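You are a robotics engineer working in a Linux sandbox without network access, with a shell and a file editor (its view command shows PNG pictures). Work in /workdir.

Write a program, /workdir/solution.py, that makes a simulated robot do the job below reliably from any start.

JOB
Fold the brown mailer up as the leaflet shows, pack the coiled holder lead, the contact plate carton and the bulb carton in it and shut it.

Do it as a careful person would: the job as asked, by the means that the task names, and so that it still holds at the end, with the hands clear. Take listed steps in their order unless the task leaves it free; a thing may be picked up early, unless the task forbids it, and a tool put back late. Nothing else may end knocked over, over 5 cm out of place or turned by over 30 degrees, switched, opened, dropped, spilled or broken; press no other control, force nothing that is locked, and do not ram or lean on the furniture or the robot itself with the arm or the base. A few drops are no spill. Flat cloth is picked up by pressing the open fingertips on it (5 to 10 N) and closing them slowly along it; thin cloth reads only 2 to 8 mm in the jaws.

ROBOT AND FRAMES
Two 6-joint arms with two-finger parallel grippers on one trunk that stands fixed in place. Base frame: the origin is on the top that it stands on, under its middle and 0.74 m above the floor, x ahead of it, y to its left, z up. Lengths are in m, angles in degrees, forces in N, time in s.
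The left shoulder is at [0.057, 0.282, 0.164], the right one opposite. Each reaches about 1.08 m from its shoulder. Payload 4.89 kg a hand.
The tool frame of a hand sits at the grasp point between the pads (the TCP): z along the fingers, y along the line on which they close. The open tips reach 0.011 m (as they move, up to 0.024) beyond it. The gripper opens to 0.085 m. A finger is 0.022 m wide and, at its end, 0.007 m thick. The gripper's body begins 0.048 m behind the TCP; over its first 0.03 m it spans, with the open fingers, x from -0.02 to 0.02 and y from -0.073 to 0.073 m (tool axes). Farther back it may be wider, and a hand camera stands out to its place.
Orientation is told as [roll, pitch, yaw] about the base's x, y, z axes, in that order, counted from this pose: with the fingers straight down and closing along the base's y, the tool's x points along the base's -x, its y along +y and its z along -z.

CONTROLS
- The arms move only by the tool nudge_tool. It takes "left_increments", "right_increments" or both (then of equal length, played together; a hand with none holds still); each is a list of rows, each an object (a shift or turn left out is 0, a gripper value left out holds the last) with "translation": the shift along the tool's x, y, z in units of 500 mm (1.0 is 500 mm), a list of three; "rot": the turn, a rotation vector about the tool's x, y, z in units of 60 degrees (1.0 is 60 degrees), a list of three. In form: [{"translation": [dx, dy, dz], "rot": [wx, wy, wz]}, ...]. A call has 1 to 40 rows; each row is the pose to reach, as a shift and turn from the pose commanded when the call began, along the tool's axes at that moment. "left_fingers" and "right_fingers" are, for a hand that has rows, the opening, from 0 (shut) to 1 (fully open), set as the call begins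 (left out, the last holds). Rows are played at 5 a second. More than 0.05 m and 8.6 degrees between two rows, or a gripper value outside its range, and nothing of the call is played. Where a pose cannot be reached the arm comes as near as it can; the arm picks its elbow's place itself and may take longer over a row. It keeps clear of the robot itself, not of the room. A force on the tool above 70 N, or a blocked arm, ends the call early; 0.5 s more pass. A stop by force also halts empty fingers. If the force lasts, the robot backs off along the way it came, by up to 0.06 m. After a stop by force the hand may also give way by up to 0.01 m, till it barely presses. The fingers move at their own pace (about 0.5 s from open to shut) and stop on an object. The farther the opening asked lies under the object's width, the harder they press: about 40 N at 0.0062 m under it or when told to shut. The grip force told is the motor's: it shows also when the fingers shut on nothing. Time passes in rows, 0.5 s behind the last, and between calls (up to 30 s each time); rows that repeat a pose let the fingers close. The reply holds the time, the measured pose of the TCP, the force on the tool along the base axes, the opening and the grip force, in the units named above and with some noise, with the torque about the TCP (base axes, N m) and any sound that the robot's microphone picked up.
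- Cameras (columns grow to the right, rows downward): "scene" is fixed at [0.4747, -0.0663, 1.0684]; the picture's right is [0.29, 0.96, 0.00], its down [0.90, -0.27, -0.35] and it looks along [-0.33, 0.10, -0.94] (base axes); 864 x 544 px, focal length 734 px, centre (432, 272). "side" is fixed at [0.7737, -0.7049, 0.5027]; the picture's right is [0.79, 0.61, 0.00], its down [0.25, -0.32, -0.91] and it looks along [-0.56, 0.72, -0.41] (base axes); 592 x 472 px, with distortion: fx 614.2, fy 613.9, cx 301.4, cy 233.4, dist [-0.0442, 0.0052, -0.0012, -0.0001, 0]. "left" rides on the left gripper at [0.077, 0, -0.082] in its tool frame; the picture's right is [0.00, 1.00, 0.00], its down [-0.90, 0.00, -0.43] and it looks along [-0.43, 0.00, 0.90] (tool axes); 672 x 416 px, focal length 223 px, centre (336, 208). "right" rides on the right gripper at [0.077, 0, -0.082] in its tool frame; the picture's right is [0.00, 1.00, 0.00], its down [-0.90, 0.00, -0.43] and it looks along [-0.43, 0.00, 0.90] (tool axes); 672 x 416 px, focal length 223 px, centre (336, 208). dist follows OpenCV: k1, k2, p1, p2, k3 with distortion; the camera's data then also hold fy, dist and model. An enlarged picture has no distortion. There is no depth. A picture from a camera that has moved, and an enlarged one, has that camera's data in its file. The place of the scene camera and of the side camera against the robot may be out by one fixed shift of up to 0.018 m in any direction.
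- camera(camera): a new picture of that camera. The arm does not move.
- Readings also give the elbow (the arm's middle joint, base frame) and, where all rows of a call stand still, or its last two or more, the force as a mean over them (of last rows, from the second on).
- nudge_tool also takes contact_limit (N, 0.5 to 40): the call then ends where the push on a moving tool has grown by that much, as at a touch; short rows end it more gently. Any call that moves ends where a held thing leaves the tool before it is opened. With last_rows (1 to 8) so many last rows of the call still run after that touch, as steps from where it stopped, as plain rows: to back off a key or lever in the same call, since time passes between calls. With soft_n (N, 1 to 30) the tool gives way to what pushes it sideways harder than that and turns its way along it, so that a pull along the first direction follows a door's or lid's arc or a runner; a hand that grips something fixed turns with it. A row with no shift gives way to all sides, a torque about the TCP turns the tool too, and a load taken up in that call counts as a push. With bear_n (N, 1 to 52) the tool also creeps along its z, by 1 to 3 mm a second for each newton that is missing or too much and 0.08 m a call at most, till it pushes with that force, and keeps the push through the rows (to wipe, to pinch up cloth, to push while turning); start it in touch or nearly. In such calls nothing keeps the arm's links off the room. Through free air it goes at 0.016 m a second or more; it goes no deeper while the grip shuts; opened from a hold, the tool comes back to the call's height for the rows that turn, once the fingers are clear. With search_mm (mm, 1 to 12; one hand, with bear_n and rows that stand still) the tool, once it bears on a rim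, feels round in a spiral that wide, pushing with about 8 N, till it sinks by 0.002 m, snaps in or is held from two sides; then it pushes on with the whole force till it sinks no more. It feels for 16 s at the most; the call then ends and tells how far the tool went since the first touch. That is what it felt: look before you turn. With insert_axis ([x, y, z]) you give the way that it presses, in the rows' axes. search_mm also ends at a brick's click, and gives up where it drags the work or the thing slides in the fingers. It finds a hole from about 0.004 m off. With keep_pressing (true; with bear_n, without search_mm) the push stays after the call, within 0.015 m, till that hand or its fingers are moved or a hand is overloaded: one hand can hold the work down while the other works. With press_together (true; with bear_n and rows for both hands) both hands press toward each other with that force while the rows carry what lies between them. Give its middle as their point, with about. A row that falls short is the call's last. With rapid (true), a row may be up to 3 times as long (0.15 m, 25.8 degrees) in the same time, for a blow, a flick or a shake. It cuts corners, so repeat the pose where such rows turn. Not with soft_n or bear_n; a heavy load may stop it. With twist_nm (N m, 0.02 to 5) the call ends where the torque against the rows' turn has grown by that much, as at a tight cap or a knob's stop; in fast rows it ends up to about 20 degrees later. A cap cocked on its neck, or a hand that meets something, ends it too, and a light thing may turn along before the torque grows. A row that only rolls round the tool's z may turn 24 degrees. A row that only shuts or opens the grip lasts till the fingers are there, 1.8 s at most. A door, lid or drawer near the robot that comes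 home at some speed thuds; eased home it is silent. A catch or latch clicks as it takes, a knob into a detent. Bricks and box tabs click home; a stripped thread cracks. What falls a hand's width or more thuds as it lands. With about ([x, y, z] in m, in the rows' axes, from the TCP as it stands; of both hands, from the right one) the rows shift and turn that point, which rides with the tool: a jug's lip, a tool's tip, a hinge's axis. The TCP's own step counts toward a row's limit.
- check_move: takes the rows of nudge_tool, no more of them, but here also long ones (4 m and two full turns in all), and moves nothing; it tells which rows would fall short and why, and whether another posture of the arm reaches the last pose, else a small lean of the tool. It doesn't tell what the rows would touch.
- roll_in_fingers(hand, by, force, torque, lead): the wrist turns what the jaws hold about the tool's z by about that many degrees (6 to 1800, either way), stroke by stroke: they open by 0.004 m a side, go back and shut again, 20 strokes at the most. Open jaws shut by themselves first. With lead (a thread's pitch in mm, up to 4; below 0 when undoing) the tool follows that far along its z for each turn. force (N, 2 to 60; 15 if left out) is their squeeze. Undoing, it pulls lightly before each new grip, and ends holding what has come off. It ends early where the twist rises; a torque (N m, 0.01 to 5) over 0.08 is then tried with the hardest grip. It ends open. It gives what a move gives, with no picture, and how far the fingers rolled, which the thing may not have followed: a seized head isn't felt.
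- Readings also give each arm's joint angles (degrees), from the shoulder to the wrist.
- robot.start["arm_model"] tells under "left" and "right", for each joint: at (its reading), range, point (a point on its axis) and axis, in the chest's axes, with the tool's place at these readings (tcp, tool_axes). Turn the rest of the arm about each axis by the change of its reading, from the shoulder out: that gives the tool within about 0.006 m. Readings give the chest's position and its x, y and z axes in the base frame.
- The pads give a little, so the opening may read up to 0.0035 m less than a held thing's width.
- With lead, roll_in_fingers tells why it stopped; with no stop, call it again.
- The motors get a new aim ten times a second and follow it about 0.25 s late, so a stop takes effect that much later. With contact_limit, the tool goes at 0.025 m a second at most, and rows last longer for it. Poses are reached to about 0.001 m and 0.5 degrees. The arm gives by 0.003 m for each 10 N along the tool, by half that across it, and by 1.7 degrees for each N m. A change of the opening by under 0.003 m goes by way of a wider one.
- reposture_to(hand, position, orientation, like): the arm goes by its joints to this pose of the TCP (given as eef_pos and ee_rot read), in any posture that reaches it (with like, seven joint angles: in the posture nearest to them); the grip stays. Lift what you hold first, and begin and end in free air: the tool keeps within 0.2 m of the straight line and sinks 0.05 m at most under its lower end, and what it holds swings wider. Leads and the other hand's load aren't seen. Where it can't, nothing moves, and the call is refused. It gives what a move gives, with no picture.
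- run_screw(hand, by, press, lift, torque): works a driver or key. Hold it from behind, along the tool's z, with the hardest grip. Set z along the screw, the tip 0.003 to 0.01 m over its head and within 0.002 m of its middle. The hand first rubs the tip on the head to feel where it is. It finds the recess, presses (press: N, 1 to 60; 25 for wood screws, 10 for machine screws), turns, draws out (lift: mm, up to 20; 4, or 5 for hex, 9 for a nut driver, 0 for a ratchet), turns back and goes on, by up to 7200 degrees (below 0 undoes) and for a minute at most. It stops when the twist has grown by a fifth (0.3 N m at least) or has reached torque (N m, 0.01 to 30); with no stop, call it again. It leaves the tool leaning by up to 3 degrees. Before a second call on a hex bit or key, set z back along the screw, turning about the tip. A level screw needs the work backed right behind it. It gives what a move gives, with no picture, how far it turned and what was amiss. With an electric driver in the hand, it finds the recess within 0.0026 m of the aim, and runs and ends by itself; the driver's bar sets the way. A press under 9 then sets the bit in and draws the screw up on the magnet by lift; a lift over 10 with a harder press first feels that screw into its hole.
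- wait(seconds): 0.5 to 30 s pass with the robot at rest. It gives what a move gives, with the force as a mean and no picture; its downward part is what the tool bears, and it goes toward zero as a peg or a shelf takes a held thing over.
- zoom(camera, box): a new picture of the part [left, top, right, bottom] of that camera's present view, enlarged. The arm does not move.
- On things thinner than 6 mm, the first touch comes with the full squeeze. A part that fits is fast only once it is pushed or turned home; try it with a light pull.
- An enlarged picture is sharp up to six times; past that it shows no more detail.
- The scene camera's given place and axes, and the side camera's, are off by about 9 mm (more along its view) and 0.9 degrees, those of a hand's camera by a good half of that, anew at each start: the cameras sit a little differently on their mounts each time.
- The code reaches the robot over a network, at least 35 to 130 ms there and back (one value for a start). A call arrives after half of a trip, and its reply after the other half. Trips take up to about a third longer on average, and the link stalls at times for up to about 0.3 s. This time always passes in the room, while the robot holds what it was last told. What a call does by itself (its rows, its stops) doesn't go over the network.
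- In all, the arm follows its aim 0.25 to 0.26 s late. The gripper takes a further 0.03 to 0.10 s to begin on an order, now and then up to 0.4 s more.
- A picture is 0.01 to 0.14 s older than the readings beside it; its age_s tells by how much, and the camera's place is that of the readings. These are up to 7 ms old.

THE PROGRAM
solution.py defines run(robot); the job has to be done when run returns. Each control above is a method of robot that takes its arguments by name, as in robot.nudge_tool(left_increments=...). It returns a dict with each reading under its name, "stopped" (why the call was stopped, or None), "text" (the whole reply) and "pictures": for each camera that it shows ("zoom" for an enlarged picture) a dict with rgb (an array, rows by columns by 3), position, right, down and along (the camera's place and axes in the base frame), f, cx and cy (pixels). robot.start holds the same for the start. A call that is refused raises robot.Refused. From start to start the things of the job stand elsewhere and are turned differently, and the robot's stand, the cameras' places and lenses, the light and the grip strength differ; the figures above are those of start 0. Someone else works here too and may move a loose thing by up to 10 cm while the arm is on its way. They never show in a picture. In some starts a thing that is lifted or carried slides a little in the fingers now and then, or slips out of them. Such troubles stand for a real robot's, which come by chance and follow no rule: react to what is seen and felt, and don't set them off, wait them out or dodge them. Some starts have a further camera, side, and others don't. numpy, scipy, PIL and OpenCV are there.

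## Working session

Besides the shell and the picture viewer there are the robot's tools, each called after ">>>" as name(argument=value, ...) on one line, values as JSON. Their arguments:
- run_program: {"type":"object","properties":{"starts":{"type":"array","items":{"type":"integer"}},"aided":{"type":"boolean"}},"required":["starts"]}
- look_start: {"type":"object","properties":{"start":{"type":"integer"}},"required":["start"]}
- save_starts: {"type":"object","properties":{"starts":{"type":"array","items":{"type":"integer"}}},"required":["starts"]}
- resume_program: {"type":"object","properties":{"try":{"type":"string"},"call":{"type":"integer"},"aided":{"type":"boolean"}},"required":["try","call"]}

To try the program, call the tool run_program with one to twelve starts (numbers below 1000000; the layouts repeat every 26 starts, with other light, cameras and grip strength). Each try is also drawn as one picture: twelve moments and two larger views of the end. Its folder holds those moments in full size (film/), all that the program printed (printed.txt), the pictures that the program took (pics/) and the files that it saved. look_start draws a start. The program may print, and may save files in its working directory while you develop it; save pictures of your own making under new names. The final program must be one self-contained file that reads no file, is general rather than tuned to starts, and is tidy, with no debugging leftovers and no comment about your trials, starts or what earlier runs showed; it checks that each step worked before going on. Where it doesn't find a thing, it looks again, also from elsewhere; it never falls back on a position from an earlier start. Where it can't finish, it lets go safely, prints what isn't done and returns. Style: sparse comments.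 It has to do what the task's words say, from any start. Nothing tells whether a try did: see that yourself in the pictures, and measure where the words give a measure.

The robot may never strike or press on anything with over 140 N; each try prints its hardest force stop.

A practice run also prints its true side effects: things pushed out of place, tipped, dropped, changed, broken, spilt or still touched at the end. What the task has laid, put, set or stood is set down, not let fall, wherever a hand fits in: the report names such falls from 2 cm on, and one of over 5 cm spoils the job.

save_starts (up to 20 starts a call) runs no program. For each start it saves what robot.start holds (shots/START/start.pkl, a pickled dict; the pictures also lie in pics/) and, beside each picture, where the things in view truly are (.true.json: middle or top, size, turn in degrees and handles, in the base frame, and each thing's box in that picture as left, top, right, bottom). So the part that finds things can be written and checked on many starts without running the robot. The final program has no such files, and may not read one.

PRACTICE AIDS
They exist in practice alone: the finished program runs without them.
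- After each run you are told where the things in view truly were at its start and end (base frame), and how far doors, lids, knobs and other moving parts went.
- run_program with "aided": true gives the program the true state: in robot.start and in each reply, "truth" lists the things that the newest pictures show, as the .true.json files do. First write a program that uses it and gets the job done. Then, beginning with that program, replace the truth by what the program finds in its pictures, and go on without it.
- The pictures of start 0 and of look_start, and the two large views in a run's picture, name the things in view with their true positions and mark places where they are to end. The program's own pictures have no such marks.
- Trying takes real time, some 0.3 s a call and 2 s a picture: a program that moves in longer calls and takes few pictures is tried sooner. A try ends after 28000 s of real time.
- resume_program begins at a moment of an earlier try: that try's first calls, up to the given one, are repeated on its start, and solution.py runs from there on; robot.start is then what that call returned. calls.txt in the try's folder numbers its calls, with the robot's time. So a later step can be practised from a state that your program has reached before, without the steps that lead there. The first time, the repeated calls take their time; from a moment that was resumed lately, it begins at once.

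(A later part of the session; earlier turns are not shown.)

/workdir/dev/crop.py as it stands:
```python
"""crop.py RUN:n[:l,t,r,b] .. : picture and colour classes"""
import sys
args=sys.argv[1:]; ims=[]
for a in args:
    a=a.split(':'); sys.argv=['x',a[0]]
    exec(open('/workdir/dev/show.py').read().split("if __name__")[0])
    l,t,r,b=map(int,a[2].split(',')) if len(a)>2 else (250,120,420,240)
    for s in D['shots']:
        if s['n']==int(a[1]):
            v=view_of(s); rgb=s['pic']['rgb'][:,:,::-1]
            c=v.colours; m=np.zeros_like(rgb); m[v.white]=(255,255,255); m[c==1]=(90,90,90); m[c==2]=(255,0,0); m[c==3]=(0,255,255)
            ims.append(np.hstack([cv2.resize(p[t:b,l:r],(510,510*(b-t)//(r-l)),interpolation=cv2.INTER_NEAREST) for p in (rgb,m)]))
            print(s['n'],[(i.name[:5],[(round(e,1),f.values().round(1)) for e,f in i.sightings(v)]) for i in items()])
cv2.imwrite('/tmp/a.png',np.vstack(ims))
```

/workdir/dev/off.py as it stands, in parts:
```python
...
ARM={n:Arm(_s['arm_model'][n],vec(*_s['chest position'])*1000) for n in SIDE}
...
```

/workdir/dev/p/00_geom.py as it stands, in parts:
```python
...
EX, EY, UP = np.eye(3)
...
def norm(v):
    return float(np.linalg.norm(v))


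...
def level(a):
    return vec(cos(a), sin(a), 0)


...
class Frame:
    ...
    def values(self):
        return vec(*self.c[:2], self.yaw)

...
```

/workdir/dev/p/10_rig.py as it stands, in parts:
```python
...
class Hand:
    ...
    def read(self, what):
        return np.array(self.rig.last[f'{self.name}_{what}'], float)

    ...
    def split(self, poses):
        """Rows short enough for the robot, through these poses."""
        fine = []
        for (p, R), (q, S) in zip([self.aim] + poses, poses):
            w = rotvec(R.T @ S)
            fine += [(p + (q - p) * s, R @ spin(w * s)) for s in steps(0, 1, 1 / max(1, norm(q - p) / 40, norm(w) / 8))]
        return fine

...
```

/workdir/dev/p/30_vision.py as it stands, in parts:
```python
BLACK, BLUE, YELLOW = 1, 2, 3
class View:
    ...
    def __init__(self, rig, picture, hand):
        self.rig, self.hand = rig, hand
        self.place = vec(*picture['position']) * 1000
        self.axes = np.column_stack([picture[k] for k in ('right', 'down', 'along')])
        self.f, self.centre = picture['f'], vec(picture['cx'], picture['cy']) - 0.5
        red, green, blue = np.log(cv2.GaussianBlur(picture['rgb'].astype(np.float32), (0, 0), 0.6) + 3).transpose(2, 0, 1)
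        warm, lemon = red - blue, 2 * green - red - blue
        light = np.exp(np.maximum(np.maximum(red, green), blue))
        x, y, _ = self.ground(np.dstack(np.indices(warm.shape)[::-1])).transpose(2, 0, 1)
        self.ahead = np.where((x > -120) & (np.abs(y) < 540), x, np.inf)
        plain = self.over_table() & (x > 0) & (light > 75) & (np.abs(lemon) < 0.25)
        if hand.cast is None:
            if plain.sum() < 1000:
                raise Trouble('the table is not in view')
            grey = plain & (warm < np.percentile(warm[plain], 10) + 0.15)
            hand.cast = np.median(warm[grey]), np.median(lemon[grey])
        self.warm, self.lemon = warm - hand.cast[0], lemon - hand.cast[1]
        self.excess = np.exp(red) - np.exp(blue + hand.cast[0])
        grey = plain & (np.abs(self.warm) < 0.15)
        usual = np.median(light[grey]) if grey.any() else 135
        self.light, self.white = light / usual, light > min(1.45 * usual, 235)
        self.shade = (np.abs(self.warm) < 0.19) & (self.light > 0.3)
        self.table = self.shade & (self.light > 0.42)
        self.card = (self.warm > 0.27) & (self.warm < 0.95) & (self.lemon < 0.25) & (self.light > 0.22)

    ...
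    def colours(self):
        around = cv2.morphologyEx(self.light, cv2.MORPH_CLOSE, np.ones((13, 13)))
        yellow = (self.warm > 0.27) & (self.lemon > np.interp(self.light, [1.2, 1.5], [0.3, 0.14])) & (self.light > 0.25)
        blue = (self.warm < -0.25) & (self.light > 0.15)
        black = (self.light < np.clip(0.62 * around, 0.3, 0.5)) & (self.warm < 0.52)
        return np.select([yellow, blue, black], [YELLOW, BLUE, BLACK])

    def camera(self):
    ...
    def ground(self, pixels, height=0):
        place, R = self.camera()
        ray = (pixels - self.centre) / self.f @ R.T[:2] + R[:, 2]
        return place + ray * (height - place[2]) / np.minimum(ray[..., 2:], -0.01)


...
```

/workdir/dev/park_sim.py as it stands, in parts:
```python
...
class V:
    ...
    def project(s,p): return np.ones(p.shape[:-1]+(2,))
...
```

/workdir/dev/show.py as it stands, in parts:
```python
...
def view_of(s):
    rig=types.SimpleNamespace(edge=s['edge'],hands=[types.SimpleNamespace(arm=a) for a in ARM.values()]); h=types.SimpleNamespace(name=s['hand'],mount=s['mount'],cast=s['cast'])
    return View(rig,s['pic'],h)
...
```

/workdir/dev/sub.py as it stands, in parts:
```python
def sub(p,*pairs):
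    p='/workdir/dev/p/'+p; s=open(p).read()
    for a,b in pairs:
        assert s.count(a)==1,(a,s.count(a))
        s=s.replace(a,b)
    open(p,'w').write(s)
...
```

```bash
cd /workdir && cat dev/p/50_pack.py dev/p/60_shut.py dev/p/90_run.py
```

```text
class Grasp:
    """A way to take a thing: the hand leans toward one of its ends, with its camera on the other side."""

    def __init__(self, item, turn, tilt, high):
        self.item, self.turn, self.tilt = item, turn, tilt
        self.askew = not item.round and turn % 90 != 0
        self.width = np.ptp(item.corners @ level(turn + 90))
        self.along, self.up = (8, item.size[2] - 6) if high else (-5, min(4.5 + 11 * sin(tilt), 11.5))

    def at(self, frame, floor=0, roll=0):
        """The hand's pose on the thing; with roll, the thing stands tilted on one of its lower edges."""
        toward, foot = level(frame.yaw + self.turn), frame.c + floor * UP
        p, R = tool(foot + self.along * toward + self.up * UP, lean(toward, self.tilt), -toward, self.width)
        edge, S = foot + np.sign(roll) * self.width / 2 * np.cross(toward, UP), spin(roll * toward)
        return edge + S @ (p - edge), S @ R

    def within(self, box, x, y, floor, roll=0):
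        return self.at(Frame(*box.point((x, y, 0))[:2], box.yaw - self.turn), floor, roll)

    def near(self, frame):
        return shifted(backed(self.at(frame), 35), 12 * UP)

    def over(self, frame):
        return backed(self.near(frame), 40)

    def way(self, frame):
        return self.over(frame), self.near(frame), self.at(frame)


class Packer(Folder):
    """Moving the things: out of the flaps' way before the folding, into the tray after it."""

    def others(self, item):
        return [other for other in self.items if other is not item]

    def inside(self, item):
        x, y, _ = self.box.local(item.frame.c)
        return abs(x) < WALL_X - 10 and abs(y) < WALL_Y - 15

    def grasps(self, item, frame, box, packing):
        """The grasps that the nearer arm can make without meeting the lid of this box, best first."""
        hand = self.hand(frame.c[1])
        outward = bearing(unit(frame.c - hand.arm.base) + 0.7 * EX)
        options = [Grasp(item, turn, tilt, packing and item is self.bulb)
                   for turn in range(0, 360, 180 if packing and not item.round else 15)
                   for tilt in ((30,) if packing else (30, 40, 50))]
        for grasp in sorted(options, key=lambda g: g.tilt / 30 + g.askew + g.width / 50 - cos(frame.yaw + g.turn - outward)):
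            pose = grasp.at(frame)
            fingers = pose[0] + np.outer([1, -1], pose[1][:, 1]) * (grasp.width / 2 + 19)
            onward = [grasp.near(frame), grasp.within(box, 15, hand.side * 200, 40)] if packing else []
            if (all(other.distance(fingers).min() > 13 for other in self.others(item))
                    and hand.can(*grasp.way(frame), *onward, box=box)):
                yield grasp

    def ready(self, item, frame):
        """Whether a thing at this frame can be taken for packing, with a margin."""
        hand, box = self.hand(frame.c[1]), self.standing() or self.station(0)
        worse = Frame(*(frame.c + 8 * unit(hand.arm.base - frame.c) + 5 * hand.side * EY)[:2], frame.yaw)
        return all(any(self.grasps(item, f, Frame(box.c[0], box.c[1] + 12 * hand.side, box.yaw), True)) for f in (worse, frame))

    def take(self, hand, grasp):
        """Looks at the thing from close by and lifts it; tells whether it was still there and came along."""
        item, before = grasp.item, grasp.item.frame
        hand.glide(grasp.over(before), grip=min(85, grasp.width + 24), arc=True)
        self.find(item, hand)
        if (norm(item.frame.c - before.c) > 12 or abs(item.frame.yaw - before.yaw) > 20
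                or norm(hand.aim[0] - grasp.over(before)[0]) > 10):
            return False
        hand.move(grasp.near(item.frame))
        if not hand.move(grasp.at(item.frame), contact_limit=8):
            hand.grip(item.size[1] - 6)
            if not self.holds(hand, grasp):
                hand.grip(13)
        self.load = hand, grasp
        hand.move(grasp.near(item.frame))
        return self.holds(hand, grasp)

    def holds(self, hand, grasp):
        return hand.read('grip_force') > 8 and 16 < hand.opening() < grasp.width + 7

    def lower(self, hand, pose, limit):
        """Goes down to a pose; tells whether it got there without meeting anything on the way."""
        for _ in range(4):
            gap = hand.pose()[0][2] - pose[0][2]
            hand.move(*[shifted(pose, up * UP) for up in (12, 9, 6, 4, 2, 0, -1, -1) if up < max(gap, 0)], contact_limit=limit)
            if hand.pose()[0][2] < pose[0][2] + 2 or norm(hand.force()) > 2:
                break
        return hand.pose()[0][2] < pose[0][2] + 10

    def leave(self, hand, play=7):
        self.load = None
        hand.grip(hand.opening() + play)
        hand.move(backed(hand.aim, 85))

    def set_down(self, hand, pose):
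        """Stands the held thing on the table; one that has swung down in the fingers is eased flat first."""
        if not self.lower(hand, pose, 4):
            self.lower(hand, pose, 15)
        self.leave(hand)

    def put_back(self, hand):
        if self.load and self.load[0] is hand and self.holds(*self.load):
            grasp = self.load[1]
            hand.rise(95)
            hand.glide(grasp.over(grasp.item.frame), arc=True)
            self.set_down(hand, grasp.at(grasp.item.frame))

    def drag(self, hand, item, goal, helper=None):
        """Draws a thing to a place in or beside the tray, with a fingertip pressed on it."""
        start = self.box.local(item.frame.c)
        way = self.box.R @ (goal - start) * (1 + 3 / norm(goal - start))

        def at(up):
            return self.pose((min(start[0], 16), start[1], up), lean(EX, 25), -EX)

        hand.glide(backed(at(64), 80), grip=0)
        hand.move(at(64))
        if hand.move(*[at(up) for up in range(62, 9, -2)], contact_limit=2):
            if helper:
                helper.press(helper.aim, 15)
            hand.press(hand.aim, 6)
            hand.move(*[shifted(hand.aim, s * way) for s in steps(0, 1, 3 / norm(way))])
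        hand.move(shifted(hand.aim, 20 * UP), backed(hand.aim, 110))

    def swept(self):
        """The places on the table that the mailer passes over while it is folded."""
        stages = (({}, (self.box,) + self.way_to_station()),
                  ({'front': 90, 'back': 90}, [self.station(yaw) for yaw in (95, 62, 0, -62)]))
        return np.concatenate([frame.point(folded(angles, *FACES)) for angles, way in stages
                               for a, b in zip(way, way[1:]) for frame in a.toward(b)])[:, :2]

    def free_places(self, item, swept):
        """Bare places near the table's edge: nearest first, of those that leave room for another thing."""
        hand = self.hand(item.frame.c[1])
        self.rest(hand)
        view, patch = hand.look(), np.array([r * level(a) for r in (0, 20, 42) for a in range(0, 360, 30)])
        places = [vec(self.rig.edge - x, hand.side * y, 0) for x in (55, 85, 115) for y in range(250, 420, 20)]
        places = [p for p in places if norm(p - hand.arm.base) > 175 and np.linalg.norm(swept - p[:2], axis=1).min() > 62
                  and np.mean(pick(view.table, view.project(p + patch))
                              + np.any([thing.distance(p + patch) < 25 for thing in self.items], axis=0) > 0) > 0.85]
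        return sorted((p for p in places if all(other.distance(p) > 58 for other in self.others(item))),
                      key=lambda p: (-min(3, sum(norm(q - p) > 85 for q in places)), norm(p - item.frame.c)))

    def park(self, item, swept):
        """Moves a thing to a free place and turns it so that it can be taken for packing; tells whether it found a way."""
        hand, places, box = self.hand(item.frame.c[1]), self.free_places(item, swept), self.standing()
        for grasp in itertools.islice(self.grasps(item, item.frame, box, False), 4):
            for place, off in itertools.product(places[:8], (0, -20, 20, -40, 40, -60, 60)):
                goal = Frame(*place[:2], bearing(place - hand.arm.base) + off - grasp.turn)
                way = *grasp.way(item.frame)[:2], grasp.at(goal, 40), grasp.at(goal), grasp.over(goal)
                if self.ready(item, goal) and hand.can(*way, box=box):
                    if self.take(hand, grasp):
                        hand.glide(grasp.at(goal, 40), arc=True)
                        if self.holds(hand, grasp):
                            self.set_down(hand, grasp.at(goal))
                    self.find(item, hand)
                    self.rest(hand)
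                    return True
        return False

    def clear_table(self):
        swept = self.swept()

        def in_way(item):
            return item.distance(np.column_stack([swept, np.zeros(len(swept))])).min() < 22

        for _ in range(8):
            todo = [item for item in sorted(self.items, key=lambda i: -i.frame.c[0])
                    if in_way(item) or not self.ready(item, item.frame)]
            neighbours = [other for item in todo for other in self.others(item)
                          if other not in todo and other.frame.c[1] * item.frame.c[1] > 0]
            if not any(self.park(item, swept) for item in todo + neighbours):
                break
        if any(map(in_way, self.items)):
            raise Trouble('the table cannot be cleared for folding')

    def bring_out(self, hand, item):
        """Moves a thing that cannot be taken for packing where it lies."""
        if norm(item.frame.c - self.box.c) < 172:
            self.drag(hand, item, vec(15, hand.side * 182, 0))
            self.find(item, hand)
        elif not self.park(item, self.box.point(folded(self.angles, *FACES))[:, :2]):
            raise Trouble(f'the {item.name} cannot be taken where it lies')

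    def put_in(self, hand, item, x, y, roll):
        """One attempt to bring a thing from the table into the tray."""
        grasp = next(self.grasps(item, item.frame, self.box, True), None)

        def way():
            return [grasp.within(self.box, *place) for place in (
                (15, hand.side * 200, 40), (15, hand.side * 150, 72), (15, 0.7 * y, 72), (x + 12, 0.8 * y, 62, roll),
                (x, y, 20, roll), (x, y, CARD, roll))]

        if grasp is None:
            return self.bring_out(hand, item)
        if self.take(hand, grasp):
            hand.glide(way()[0], arc=True)
        for _ in range(3):
            if not self.holds(hand, grasp):
                self.rest(hand)
                return self.look_in(hand, item)
            self.track(self.hand(-hand.side))
            hand.move(*way()[:4])
            if (self.holds(hand, grasp) and not hand.move(way()[4], contact_limit=5)
                    and self.holds(hand, grasp) and self.lower(hand, way()[5], 4)):
                self.leave(hand, 7 if roll else 4.5)
                return self.look_in(hand, item)
            hand.move(*way()[3::-1])
        raise Trouble(f'the {item.name} does not go into the tray')

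    def look_in(self, hand, *things):
        hand.glide(eye(self.box.point((15, 0, 235)), self.box.yaw), grip=60)
        self.track(self.hand(-hand.side))
        for item in things:
            self.find(item, hand)
            self.spans[item] = self.box.local(item.frame.point(item.corners))[:, 1]
        self.rest(hand)

    def adjust(self, item, goal):
        """Shifts a thing within the tray, which the other hand keeps from sliding."""
        hand = self.hand(self.box.local(item.frame.c)[1] + goal[1])
        helper = self.hand(-hand.side)
        self.steady(helper)
        self.drag(hand, item, goal, helper)
        self.release(helper)
        self.look_in(hand, item)

    def pack(self, item, x, y, roll, slack=8):
        """Things at the ends of the row are set down tilted, which keeps the gripper's knuckles off the side walls."""
        self.position(0)
        for _ in range(6):
            if not self.inside(item):
                self.put_in(self.hand(item.frame.c[1]), item, x, y, roll)
        for _ in range(3):
            if self.inside(item) and norm(self.box.local(item.frame.c) - (x, y, 0)) > slack:
                self.adjust(item, vec(x, y, 0))
        if not self.inside(item):
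            raise Trouble(f'the {item.name} is not in the tray')

    def pack_between(self, item):
        """Close to the coil, which is low enough for a finger to open above it."""
        low, high = self.spans[self.coil].max(), self.spans[self.plates].min()
        self.pack(item, -4, min(low + 16, (low + high) / 2), 0, 20)

    def clear_sides(self):
        """Keeps a strip along each side wall free for the lid's wings."""
        self.look_in(self.left, *self.items)
        for _ in range(4):
            if not all(map(self.inside, self.items)):
                raise Trouble('a thing has left the tray')
            item = max(self.items, key=lambda i: np.abs(self.spans[i]).max())
            out = max(self.spans[item], key=abs)
            if abs(out) < 65:
                return
            self.adjust(item, self.box.local(item.frame.c) + (math.copysign(59, out) - out) * EY)
        raise Trouble('the things leave no room for the wings')


class Shutter(Packer):
    """The right hand holds the tray down while the left one bends the tuck flap and brings the lid home."""

    def bend_tuck(self):
        hand, crease = self.left, vec(-70, 10, 156)

        def at(angle, out=16):
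            return self.pose(crease + out * upward(98 - angle), -upward(98 - angle), EY)

        def above(up):
            return self.pose(crease + (-3, 0, up), lean(EX, 5), EY)

        self.fly(hand, above(70), 45)
        hand.move(above(16))
        self.pinch(hand)
        hand.move(*[at(a) for a in range(20, 101, 10)], at(100), at(85), at(70), at(60))
        hand.grip(30)
        hand.move(at(60, 70), shifted(at(60, 70), 40 * UP))
        self.angles['tuck'] = 50

    def lower_lid(self, start):
        """With one finger on the lid and the other on the tuck flap, steers the flap in behind the front wall."""
        hand, span, lever = self.left, 33, 25

        def at(slope, tilt, opening, inset=12, hinge=-51):
            pad = vec(hinge, 10, WALL_TOP) + (100.6 - inset) * upward(slope) + 1.5 * upward(slope + 90)
            return self.pose(pad + opening / 2 * upward(-tilt), lean(EX, tilt), EY, opening)

        def clamp(slope, tuck):
            x, _, z = lever * upward(-tuck) + 1.5 * (upward(90 - tuck) - UP)
            return (slope, math.degrees(math.asin(-z / span)) - slope, span, math.sqrt(span ** 2 - z ** 2) - x,
                    np.interp(tuck, [80, 110], [-51, -56]))

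        sweep = [at(a, np.interp(a, [34, 80], [-10, 8]), 80) for a in [start, *steps(start, 34, 10)]]
        self.fly(hand, shifted(sweep[0], 65 * UP), 80)
        hand.move(*sweep)
        for opening in (65, 50, span):
            hand.move(*[at(34, -10, opening)] * 2, grip=opening)
        hand.move(*[at(*clamp(34, a)) for a in (50, 60, 70, 80, 90, 100, 107, 114)])
        hand.move(*[at(*clamp(a, 114)) for a in (30, 26, 22, 19)])
        rest = 42, clamp(19, 114)[3], -54
        hand.move(at(18, 25, *rest), at(17, 10, *rest), at(16, -6, *rest), grip=42)
        hand.move(*[at(a, -6, *rest) for a in (12, 8, 4, 1, 0, -1, -1)])
        self.angles['lid'] = 45
        if hand.force()[2] > 6:
            raise Trouble('the lid does not go down')
        self.rig.wait(15)
        hand.move(at(10, -6, *rest), shifted(at(10, -6, *rest), 60 * UP))

    def square_up(self):
        """Nudges the front and the back wall upright, which the lid has pressed outward."""
        way = (85, 100), (85, 46), (70, 46), (65, 46), (62, 46), (62, 46), (85, 46), (85, 100)
        self.left.move(*[self.pose((end * x, 30, z), DOWN, EY) for end in (1, -1) for x, z in way], grip=0)

    def shut(self):
        if 'tuck' in self.angles:
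            self.gauge('lid')
            self.steady(self.right)
        else:
            self.position(0)
            self.steady(self.right)
            self.bend_tuck()
        self.lower_lid(max(34, 112 - self.angles['lid']))
        self.square_up()
        self.rest(self.left)
        self.release(self.right)
        self.confirm(self.left, {'front': 89, 'back': 90, 'lid': 91, 'tuck': 88})


class Job(Shutter):
    def plan(self):
        step = functools.partial
        return [('find the mailer and the things', self.survey),
                ('make room for the flaps', self.clear_table),
                ('raise the front wall', self.raise_front),
                ('raise the back wall', self.raise_back),
                ('fold the first pair of ears', step(self.fold_ears, -1)),
                ('close the first side wall', step(self.close_side, -1)),
                ('fold the second pair of ears', step(self.fold_ears, 1)),
                ('close the second side wall', step(self.close_side, 1)),
                ('bend the first wing', step(self.fold_wing, 1)),
                ('bend the second wing', step(self.fold_wing, -1)),
                (f'pack the {self.coil.name}', step(self.pack, self.coil, -12, -39.5, -20)),
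                (f'pack the {self.plates.name}', step(self.pack, self.plates, -8, 45, 20)),
                (f'pack the {self.bulb.name}', step(self.pack_between, self.bulb)),
                ('make room for the wings', self.clear_sides),
                ('shut the lid', self.shut)]

    def withdraw(self):
        """Lets go, of a carried thing only once it stands, and takes both hands clear."""
        self.holder = None
        for move, hand in itertools.product((self.put_back, self.back_off, self.rest), self.hands):
            with contextlib.suppress(Trouble):
                move(hand)

    def attempt(self, what, step):
        for _ in range(3):
            try:
                step()
                return True
            except (Trouble, ValueError, cv2.error) as why:
                print(f'Trying to {what}: {why}.')
                self.withdraw()
        return False


def run(robot):
    job = Job(robot)
    plan = job.plan()
    while plan and job.attempt(*plan[0]):
        plan.pop(0)
    print(f'Not done: {", ".join(what for what, _ in plan)}.' if plan else 'The mailer is folded, packed and shut.')
```

```bash
cd /workdir && python3 dev/crop.py 077_start15089:78:0,0,672,416 077_start15089:88:0,0,672,416 077_start15089:116:0,0,672,416; cat runs/077_start15089/log.txt | cut -c1-200 | head -50
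```

```text
78 [('coile', []), ('conta', []), ('bulb ', [])]
116 [('coile', []), ('conta', []), ('bulb ', [])]
== 0 find the mailer and the things at call 0
   [19] fit r8 [158.9 -27.1 -11.1] d [ 6.3 -2.4 -1.1] agree 0.89 [0.1 0.1 0. ]
        true [0.158, -0.027, 0.002] -11.0
   [19] spot coile r8 [  12.6 -273.9    0. ]   true (array([  14., -274.,    9.]), -178.0)
   [19] spot conta r8 [220.5 241.8 -68.8]   true (array([220., 241.,  10.]), -70.0)
   [19] spot bulb  r8 [122.2 246.2  81.9]   true (array([122., 244.,  14.]), -101.0)
== 1 make room for the flaps at call 19
   [27] spot conta l1 [220.9 240.7 -69.5]   true (array([220., 241.,  10.]), -70.0)
   [36] spot conta l1 [216.1 272.2 -43.6]   true (array([216., 272.,  10.]), -44.0)
   [47] spot bulb  l1 [123.1 244.3  78.7]   true (array([122., 244.,  14.]), -101.0)
   [56] spot bulb  l1 [248.1 370.8 163.6]   true (array([247., 369.,  14.]), -15.0)
   [72] spot coile r1 [  13.2 -271.5    0. ]   true (array([  14., -274.,    9.]), -178.0)
   [78] spot coile r1 None   true (array([ -12., -326.,    9.]), 175.0)
   [88] spot coile r4 None   true (array([ -12., -326.,    9.]), 175.0)
   [97] spot coile l4 None   true (array([ -12., -326.,    9.]), 175.0)
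TROUBLE 1 call 97 clear_table:1219/<genexpr>:1219/park:1203/find:696 the coiled holder lead is not found
   [116] spot coile r1 None   true (array([ -12., -326.,    9.]), 175.0)
   [125] spot coile r4 None   true (array([ -12., -326.,    9.]), 175.0)
   [134] spot coile l4 None   true (array([ -12., -326.,    9.]), 175.0)
TROUBLE 1 call 134 <genexpr>:1219/park:1199/take:1112/find:696 the coiled holder lead is not found
   [155] spot coile r1 None   true (array([ -12., -326.,    9.]), 175.0)
   [164] spot coile r4 None   true (array([ -12., -326.,    9.]), 175.0)
   [173] spot coile l4 None   true (array([ -12., -326.,    9.]), 175.0)
TROUBLE 1 call 173 <genexpr>:1219/park:1199/take:1112/find:696 the coiled holder lead is not found
END F=0 lbe=0 lfe=-0 li=-0 lo=-0 lt=-0 rbe=0 rfe=-0 ri=-0 ro=-0 rt=-0
```

View /tmp/a.png

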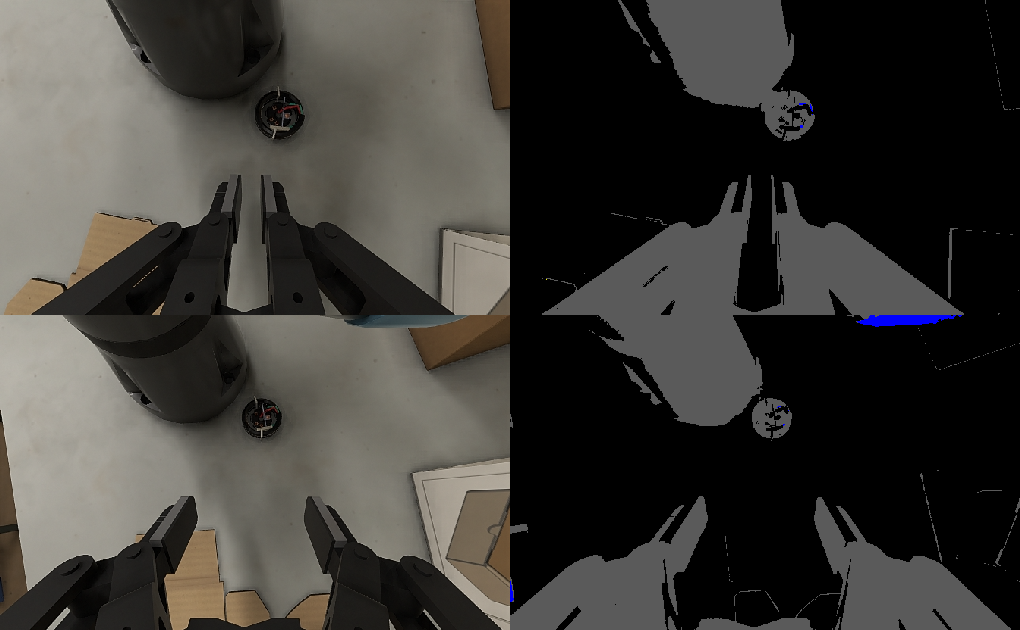

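```bash
cd /workdir && cat dev/show.py dev/items_eval.py dev/park_sim.py; python3 - <<'E'
import pickle
D=pickle.load(open('/workdir/runs/077_start15089/dev.pkl','rb'))
print([(s['n'],s['hand'] if 'hand' in s else s.keys()) for s in D['shots']])
E
```

```text
"""show.py RUN n1,n2,.. [cols width] : overlays of the logged model state (before the fit; F=1: refit on the shots together)"""
exec(open('/workdir/dev/off.py').read())
run=sorted(glob.glob('/workdir/runs/*'),key=os.path.getmtime)[-1] if sys.argv[1]=='-' else sorted(glob.glob('/workdir/runs/%s*'%sys.argv[1]))[0]
D=pickle.load(open(run+'/dev.pkl','rb'))
def view_of(s):
    rig=types.SimpleNamespace(edge=s['edge'],hands=[types.SimpleNamespace(arm=a) for a in ARM.values()]); h=types.SimpleNamespace(name=s['hand'],mount=s['mount'],cast=s['cast'])
    return View(rig,s['pic'],h)
if __name__=='__main__':
    want=[int(a) for a in sys.argv[2].split(',')] if sys.argv[2]!='all' else [s['n'] for s in D['shots'] if s['box'] is not None]
    cols,w=(int(sys.argv[3]),int(sys.argv[4])) if len(sys.argv)>3 else (2,800)
    ims=[]
    for s in D['shots']:
        if s['n'] in want:
            v=view_of(s); f,a,ag=Frame(*s['box']),s['angles'],0
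            if os.environ.get('F'): f,a,ag,db=fit_mailer([v],f,a)
            im=cv2.resize(draw(v,s['pic'],f,a),(w,w*416//672),interpolation=cv2.INTER_AREA); cv2.putText(im,f"{s['n']} {s['hand']} {ag:.2f}",(5,18),0,.6,(0,255,255),2); ims.append(im)
    while len(ims)%cols: ims.append(ims[0]*0)
    cv2.imwrite('/tmp/a.png',np.vstack([np.hstack(ims[r:r+cols]) for r in range(0,len(ims),cols)]))
"""items_eval.py RUN.. : item detection on all logged shots against truth"""
exec(open('/workdir/dev/off.py').read())
tot={}
for r in sys.argv[1:]:
  for run in sorted(glob.glob(f'/workdir/runs/{r}*')):
    if not os.path.exists(run+'/dev.pkl'): continue
    for s in pickle.load(open(run+'/dev.pkl','rb'))['shots']:
        if s['cast'] is None: continue
        v=View(types.SimpleNamespace(edge=s['edge'],hands=[types.SimpleNamespace(arm=a) for a in ARM.values()]),s['pic'],types.SimpleNamespace(name=s['hand'],mount=s['mount'],cast=s['cast']))
        for it in items():
            t=s['truth'].get(it.name); f=it.sightings(v)
            if not t:
                if f: print(run[-11:],s['n'],it.name[:5],'FALSE',[(round(m,1),g.values()) for m,g in f])
                continue
            c=vec(*t['centre'])*1000; good=[(m,g) for m,g in f if norm((g.c-c)[:2])<12]; px=v.project(c)
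            if len(good)<len(f): print(run[-11:],s['n'],it.name[:5],'EXTRA',[(round(m,1),g.values()) for m,g in f],c)
            if good:
                m,g=good[0]; tot.setdefault(it.name,[]).append((norm((g.c-c)[:2]),0 if it.round else abs((g.yaw-t['yaw']+90)%180-90),m))
            elif 60<px[0]<610 and 40<px[1]<250 and norm(c-v.place)<330: print(run[-11:],s['n'],it.name[:5],'MISS',px.round(),round(norm(c-v.place)))
for k,a in tot.items(): print(k,len(a),np.median(a,0),np.max(a,0))
"""park_sim.py N [layouts]: kinematic dry run of clear_table over the layouts, N random shifts each"""
import pickle,glob,sys,os,types,time
for f in sorted(glob.glob('/workdir/dev/p/[0-9]*.py')): exec(compile(open(f).read(),f,'exec'))
L={}
for run in sorted(glob.glob('/workdir/runs/0[67]*')):
    if int(run.split('/')[-1][:3])>=65 and os.path.exists(run+'/dev.pkl'):
        S=pickle.load(open(run+'/dev.pkl','rb'))['states']
        if 1 in S and not S[1]['angles'] and S[1]['items'][0]: L[int(run.split('start')[1])%26]=S[1]
class Robot:
    Refused=KeyError
    def __init__(s,n): s.start=pickle.load(open(f'/workdir/shots/{n}/start.pkl','rb'))
    def check_move(s,**k): return {'text':''}
class V:
    table=np.ones((3,3))
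    def project(s,p): return np.ones(p.shape[:-1]+(2,))
Hand.look=lambda s:V(); Hand.move=lambda s,*p,**k:setattr(s,'aim',p[-1]); Hand.rise=lambda s,h:None
class Sim(Job):
    parks=0
    def take(s,hand,g): s.g=g; s.parks+=1; return True
    def holds(s,h,g): return True
    def set_down(s,hand,pose):
        g=s.g; yaw=bearing(-pose[1][:,0])-g.turn; p=g.at(Frame(0,0,yaw))[0]; g.item.frame=Frame(*(pose[0]-p)[:2],yaw)
    def find(s,i,h): pass
N=int(sys.argv[1]); bad=0; tot=0; parks=0; t0=time.time()
for n in ([int(a) for a in sys.argv[2].split(',')] if len(sys.argv)>2 else sorted(L)):
    s=L[n]; rng=np.random.default_rng(n)
    for k in range(N+1):
        j=Sim(Robot(n)); j.box=Frame(*s['box']); j.rig.edge=s['edge']
        for h in j.hands: j.rest(h)
        for i,f in zip(j.items,s['items']): i.frame=Frame(*(np.array(f)+rng.normal(0,2,3)))
        if k:
            it=j.items[rng.choice([0,1,1,2,2])]; f0=it.frame; B=j.box.point(folded({},*FACES))
            for _ in range(200):
                it.frame=Frame(*(f0.c+rng.uniform(30,100)*level(rng.uniform(0,360)))[:2],f0.yaw+rng.uniform(-30,30)); c=it.frame.c; C=it.frame.point(it.corners)
                if it.distance(B).min()>8 and all(o.distance(C).min()>12 for o in j.others(it)) and C[:,0].max()<s['edge']-10 and c[0]>-60 and abs(c[1])<440 and norm(c)>85 and all(norm(c-h.arm.base)>125 for h in j.hands): break
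            else: it.frame=f0
        start=[i.frame.values().round().astype(int).tolist() for i in j.items]; why=''
        try:
            j.clear_table()
            if os.environ.get('TWICE'):
                j.box=j.station(95); j.angles={'front':87}; j.clear_table()
        except Trouble as e: why='IN WAY'
        j.box=j.station(0); j.angles={'back':83}
        left=[i.name[:5] for i in j.items if not any(j.grasps(i,i.frame,j.box,True))]
        tot+=1; parks+=j.parks
        if why or left: bad+=1; print(n,k,'edge',round(s['edge']),why,left,start,'->',[i.frame.values()[:2].round().astype(int).tolist() for i in j.items[1:]],j.parks,flush=True)
print('bad',bad,'of',tot,'parks',parks,'layouts',len(L),'time',round(time.time()-t0))
[(3, 'left'), (5, 'left'), (7, 'left'), (9, 'left'), (12, 'right'), (14, 'right'), (16, 'right'), (18, 'right'), (21, 'left'), (27, 'left'), (36, 'left'), (41, 'left'), (47, 'left'), (56, 'left'), (64, 'right'), (72, 'right'), (78, 'right'), (81, 'right'), (83, 'right'), (85, 'right'), (87, 'right'), (90, 'left'), (92, 'left'), (94, 'left'), (96, 'left'), (109, 'right'), (116, 'right'), (118, 'right'), (120, 'right'), (122, 'right'), (124, 'right'), (127, 'left'), (129, 'left'), (131, 'left'), (133, 'left'), (146, 'right'), (155, 'right'), (157, 'right'), (159, 'right'), (161, 'right'), (163, 'right'), (166, 'left'), (168, 'left'), (170, 'left'), (172, 'left')]
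```

```bash
cd /workdir && cat > /tmp/base.py <<'E'
import sys
sys.argv=['x','077_start15089']
exec(open('/workdir/dev/show.py').read().split("if __name__")[0])
ims=[]
for s in D['shots']:
    if s['n'] in (78,116,81,85,87,3):
        v=view_of(s); im=np.ascontiguousarray(s['pic']['rgb'][:,:,::-1]); im=np.uint8(np.clip(im*1.6,0,255))
        for a in ARM.values():
          for r,z,col in ((60,0,(0,255,0)),(70,0,(0,255,255)),(80,0,(0,0,255)),(60,100,(0,255,0)),(70,100,(0,255,255))):
            P=np.array([a.base+r*level(t)+z*UP for t in range(0,360,10)])
            cv2.polylines(im,[np.int32(v.project(P))],True,col,1)
        cv2.putText(im,str(s['n']),(5,18),0,.6,(0,255,255),2); ims.append(im)
print([a.base for a in ARM.values()], ARM['right'].points)
cv2.imwrite('/tmp/a.png',np.vstack([np.hstack(ims[r:r+2]) for r in range(0,len(ims),2)]))
E
python3 /tmp/base.py
```

```text
[array([ 60.1, 420.1,   0. ]), array([  60.1, -419.9,    0. ])] [[  60.1 -419.9  164. ]
 [  26.9 -286.   164. ]
 [ 140.  -392.9  580.6]
 [ 516.7 -299.6  525.2]
 [ 486.1 -176.3  525.2]
 [ 583.2 -152.2  425.2]]
```

View /tmp/a.png

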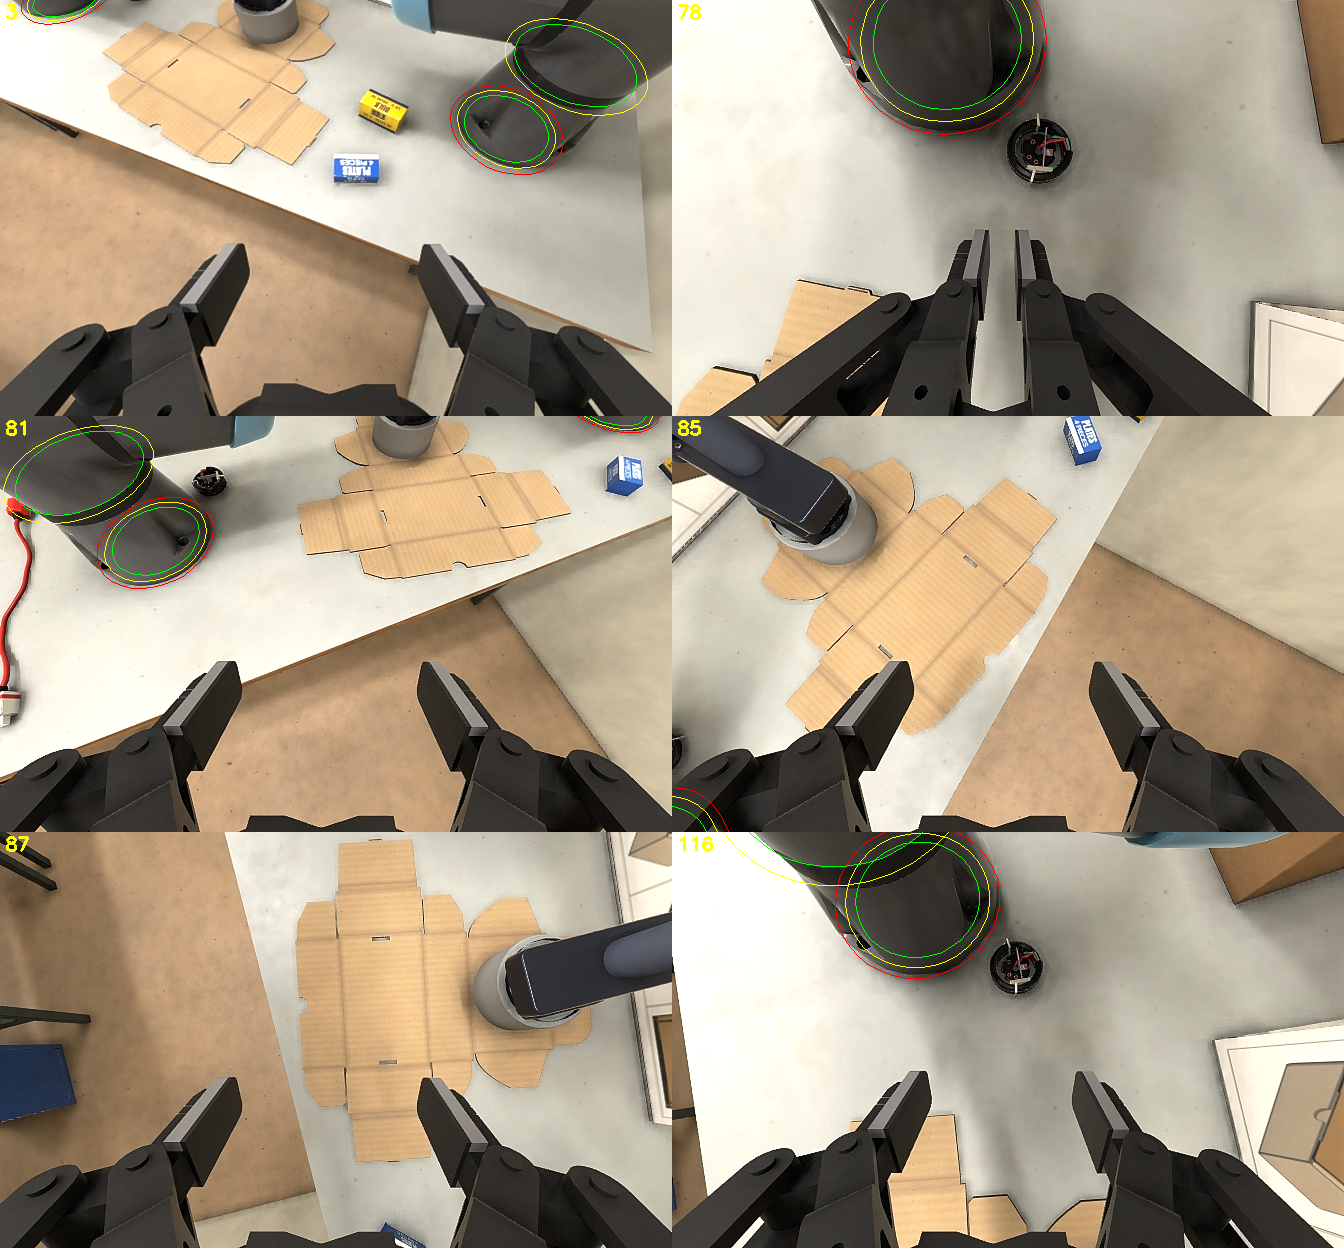

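```bash
cd /workdir && python3 - <<'E'
exec(open('dev/sub.py').read())
sub('dev/p/30_vision.py',
("""        return np.select([yellow, blue, black], [YELLOW, BLUE, BLACK])
""","""        bases = np.any([np.linalg.norm(self.ground(self.pixels, z)[..., :2] - hand.arm.base[:2], axis=2) < 85
                        for hand in self.rig.hands for z in (0, 40, 80)], axis=0)
        return np.select([bases, yellow, blue, black], [0, YELLOW, BLUE, BLACK])
"""),
("""        x, y, _ = self.ground(np.dstack(np.indices(warm.shape)[::-1])).transpose(2, 0, 1)
""","""        self.pixels = np.dstack(np.indices(warm.shape)[::-1])
        x, y, _ = self.ground(self.pixels).transpose(2, 0, 1)
"""))
E
cat dev/sub.py; python3 dev/crop.py 077_start15089:78:0,0,672,416 077_start15089:81:0,0,672,416 077_start15089:116:0,0,672,416; python3 dev/items_eval.py 077 076 074 | tail -40
```

```text
def sub(p,*pairs):
    p='/workdir/dev/p/'+p; s=open(p).read()
    for a,b in pairs:
        assert s.count(a)==1,(a,s.count(a))
        s=s.replace(a,b)
    open(p,'w').write(s)
def between(p,a,b,new):
    p='/workdir/dev/p/'+p; s=open(p).read(); i=s.index(a); k=s.index(b,i) if b else len(s)
    open(p,'w').write(s[:i]+new+s[k:])
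78 [('coile', []), ('conta', []), ('bulb ', [])]
81 [('coile', []), ('conta', [(1.5, array([216.5, 273.1, 134.5]))]), ('bulb ', [])]
116 [('coile', []), ('conta', []), ('bulb ', [])]
074_start18 393 coile MISS [342. 211.] 223
074_start22 5 coile EXTRA [(1.5, array([ 113.14, -306.15,    1.49]))] [ 125. -301.    9.]
074_start22 14 bulb  EXTRA [(4.1, array([231.36, 281.83,  96.29]))] [234. 300.  14.]
074_start22 16 bulb  EXTRA [(2.8, array([230.73, 287.44,  91.82]))] [234. 300.  14.]
074_start22 72 bulb  EXTRA [(4.2, array([229.15, 303.98,  91.22]))] [233. 292.  14.]
074_start22 273 coile EXTRA [(1.5, array([ 127.24, -300.13,  -12.6 ])), (5.6, array([325.84, -55.79,  13.4 ]))] [ 125. -301.    9.]
074_start22 322 conta MISS [339. 248.] 129
074_start22 342 conta MISS [137. 191.] 239
074_start22 342 bulb  MISS [339. 227.] 137
074_start22 343 coile EXTRA [(4.8, array([267.45, 326.88,   8.82]))] [257. -36.  12.]
074_start22 343 bulb  EXTRA [(3.7, array([270.  , 284.12, -11.73]))] [286. 200.  55.]
074_start22 363 coile MISS [353. 214.] 225
074_start22 392 coile MISS [352. 214.] 223
074_start24 14 coile EXTRA [(0.5, array([ 214.25, -315.39,   -3.97]))] [ 217. -301.    9.]
074_start24 14 bulb  EXTRA [(1.8, array([213.48, 315.96,  98.06]))] [217. 304.  14.]
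074_start24 236 bulb  EXTRA [(3.1, array([233.6 , 308.78,  28.52])), (4.1, array([ 182.69, -111.55,   52.56]))] [235. 308.  14.]
074_start24 292 coile EXTRA [(4.8, array([ 266.66, -285.83,   -9.  ]))] [ 283. -199.   49.]
074_start24 336 conta MISS [338. 249.] 129
074_start24 337 coile EXTRA [(5.7, array([252.56, 306.58,   3.89]))] [255. -35.  12.]
074_start24 356 conta MISS [132. 198.] 239
074_start24 356 bulb  MISS [338. 226.] 137
074_start24 377 coile MISS [353. 209.] 222
074_start25 14 conta EXTRA [(2.8, array([199.4 , 316.95,  65.98]))] [197. 331.  10.]
074_start25 326 bulb  MISS [420. 243.] 216
074_start25 352 conta MISS [140. 203.] 240
074_start25 352 bulb  MISS [335. 234.] 138
074_start25 353 coile EXTRA [(5.8, array([261.67, 319.96, -33.93]))] [258. -34.  12.]
074_start25 353 bulb  EXTRA [(4.3, array([264.73, 284.34, -13.36]))] [283. 202.  54.]
074_start25 373 coile MISS [348. 210.] 223
074_start33 14 conta EXTRA [(2.9, array([254.47, 214.72, 100.38]))] [258. 231.  10.]
074_start33 14 bulb  EXTRA [(2.3, array([102.36, 291.08,  84.63]))] [103. 306.  14.]
074_start33 363 conta MISS [141. 205.] 240
074_start33 363 bulb  MISS [336. 239.] 137
074_start33 364 coile EXTRA [(4.8, array([274.88, 329.13,  -3.1 ]))] [261. -33.  12.]
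074_start33 364 bulb  EXTRA [(4.2, array([270.98, 290.96, 165.56]))] [290. 205.  54.]
074_start33 384 coile MISS [349. 211.] 227
074_start33 411 coile EXTRA [(5.7, array([-100.2 ,   66.88, -105.99]))] [261. -31.  12.]
coiled holder lead 713 [1.44 0.   1.63] [11.93  0.    5.99]
contact plate carton 874 [1.44 0.87 1.66] [11.84 68.77  5.91]
bulb carton 902 [2.22 2.13 2.46] [11.91 55.07  5.93]Traceback (most recent call last):
  File "<stdin>", line 2, in <module>
  File "<string>", line 2, in sub
FileNotFoundError: [Errno 2] No such file or directory: '/workdir/dev/p/dev/p/30_vision.py'
```

```bash
cd /workdir && python3 dev/items_eval.py 077 076 074 > /tmp/ev0.txt; python3 - <<'E'
exec(open('dev/sub.py').read())
sub('30_vision.py',
("""        return np.select([yellow, blue, black], [YELLOW, BLUE, BLACK])
""","""        bases = np.any([np.linalg.norm(self.ground(self.pixels, z)[..., :2] - hand.arm.base[:2], axis=2) < 85
                        for hand in self.rig.hands for z in (0, 40, 80)], axis=0)
        return np.select([bases, yellow, blue, black], [0, YELLOW, BLUE, BLACK])
"""),
("""        x, y, _ = self.ground(np.dstack(np.indices(warm.shape)[::-1])).transpose(2, 0, 1)
""","""        self.pixels = np.dstack(np.indices(warm.shape)[::-1])
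        x, y, _ = self.ground(self.pixels).transpose(2, 0, 1)
"""))
E
python3 dev/crop.py 077_start15089:78:0,0,672,416 077_start15089:81:0,0,672,416 077_start15089:116:0,0,672,416; python3 dev/items_eval.py 077 076 074 > /tmp/ev1.txt; diff /tmp/ev0.txt /tmp/ev1.txt | cut -c1-170 | head -70
```

```text
78 [('coile', []), ('conta', []), ('bulb ', [])]
81 [('coile', [(3.4, array([  -6.4, -325.9,  -65. ]))]), ('conta', [(1.5, array([216.5, 273.1, 134.5]))]), ('bulb ', [])]
116 [('coile', []), ('conta', []), ('bulb ', [])]
40a41
> _start18212 378 coile EXTRA [(5.6, array([ 119.02, -505.78,   -9.56]))] [258. -39.  12.]
41a43
> _start19253 95 conta EXTRA [(3.8, array([ 61.17, 240.8 , 115.24]))] [246. 368.  10.]
121d122
< 6_start8327 5 bulb  EXTRA [(1.8, array([ 94.73, 315.08,  79.52]))] [103. 306.  14.]
127c128
< 074_start16 14 conta EXTRA [(4.6, array([106.32, 289.02,  98.56]))] [ 94. 285.  10.]
---
> 074_start16 14 conta EXTRA [(5.0, array([106.67, 288.38,  99.12]))] [ 94. 285.  10.]
144c145
< 074_start22 5 coile EXTRA [(1.5, array([ 113.14, -306.15,    1.49]))] [ 125. -301.    9.]
---
> 074_start22 5 coile EXTRA [(2.3, array([ 113.34, -305.8 ,   16.39]))] [ 125. -301.    9.]
148c149
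< 074_start22 273 coile EXTRA [(1.5, array([ 127.24, -300.13,  -12.6 ])), (5.6, array([325.84, -55.79,  13.4 ]))] [ 125. -301.    9.]
---
> 074_start22 273 coile EXTRA [(1.5, array([ 127.51, -300.  ,  -10.28])), (5.6, array([325.84, -55.79,  13.4 ]))] [ 125. -301.    9.]
165a167
> 074_start25 14 bulb  EXTRA [(4.0, array([115.05, 282.31, -43.44]))] [110. 294.  14.]
173c175
< 074_start33 14 bulb  EXTRA [(2.3, array([102.36, 291.08,  84.63]))] [103. 306.  14.]
---
> 074_start33 14 bulb  EXTRA [(5.4, array([106.03, 285.6 ,  81.59]))] [103. 306.  14.]
180c182
< coiled holder lead 713 [1.44 0.   1.63] [11.93  0.    5.99]
---
> coiled holder lead 733 [1.48 0.   1.66] [11.93  0.    5.99]
182c184
< bulb carton 902 [2.22 2.13 2.46] [11.91 55.07  5.93]
---
> bulb carton 896 [2.28 2.14 2.46] [11.91 55.07  5.96]
```

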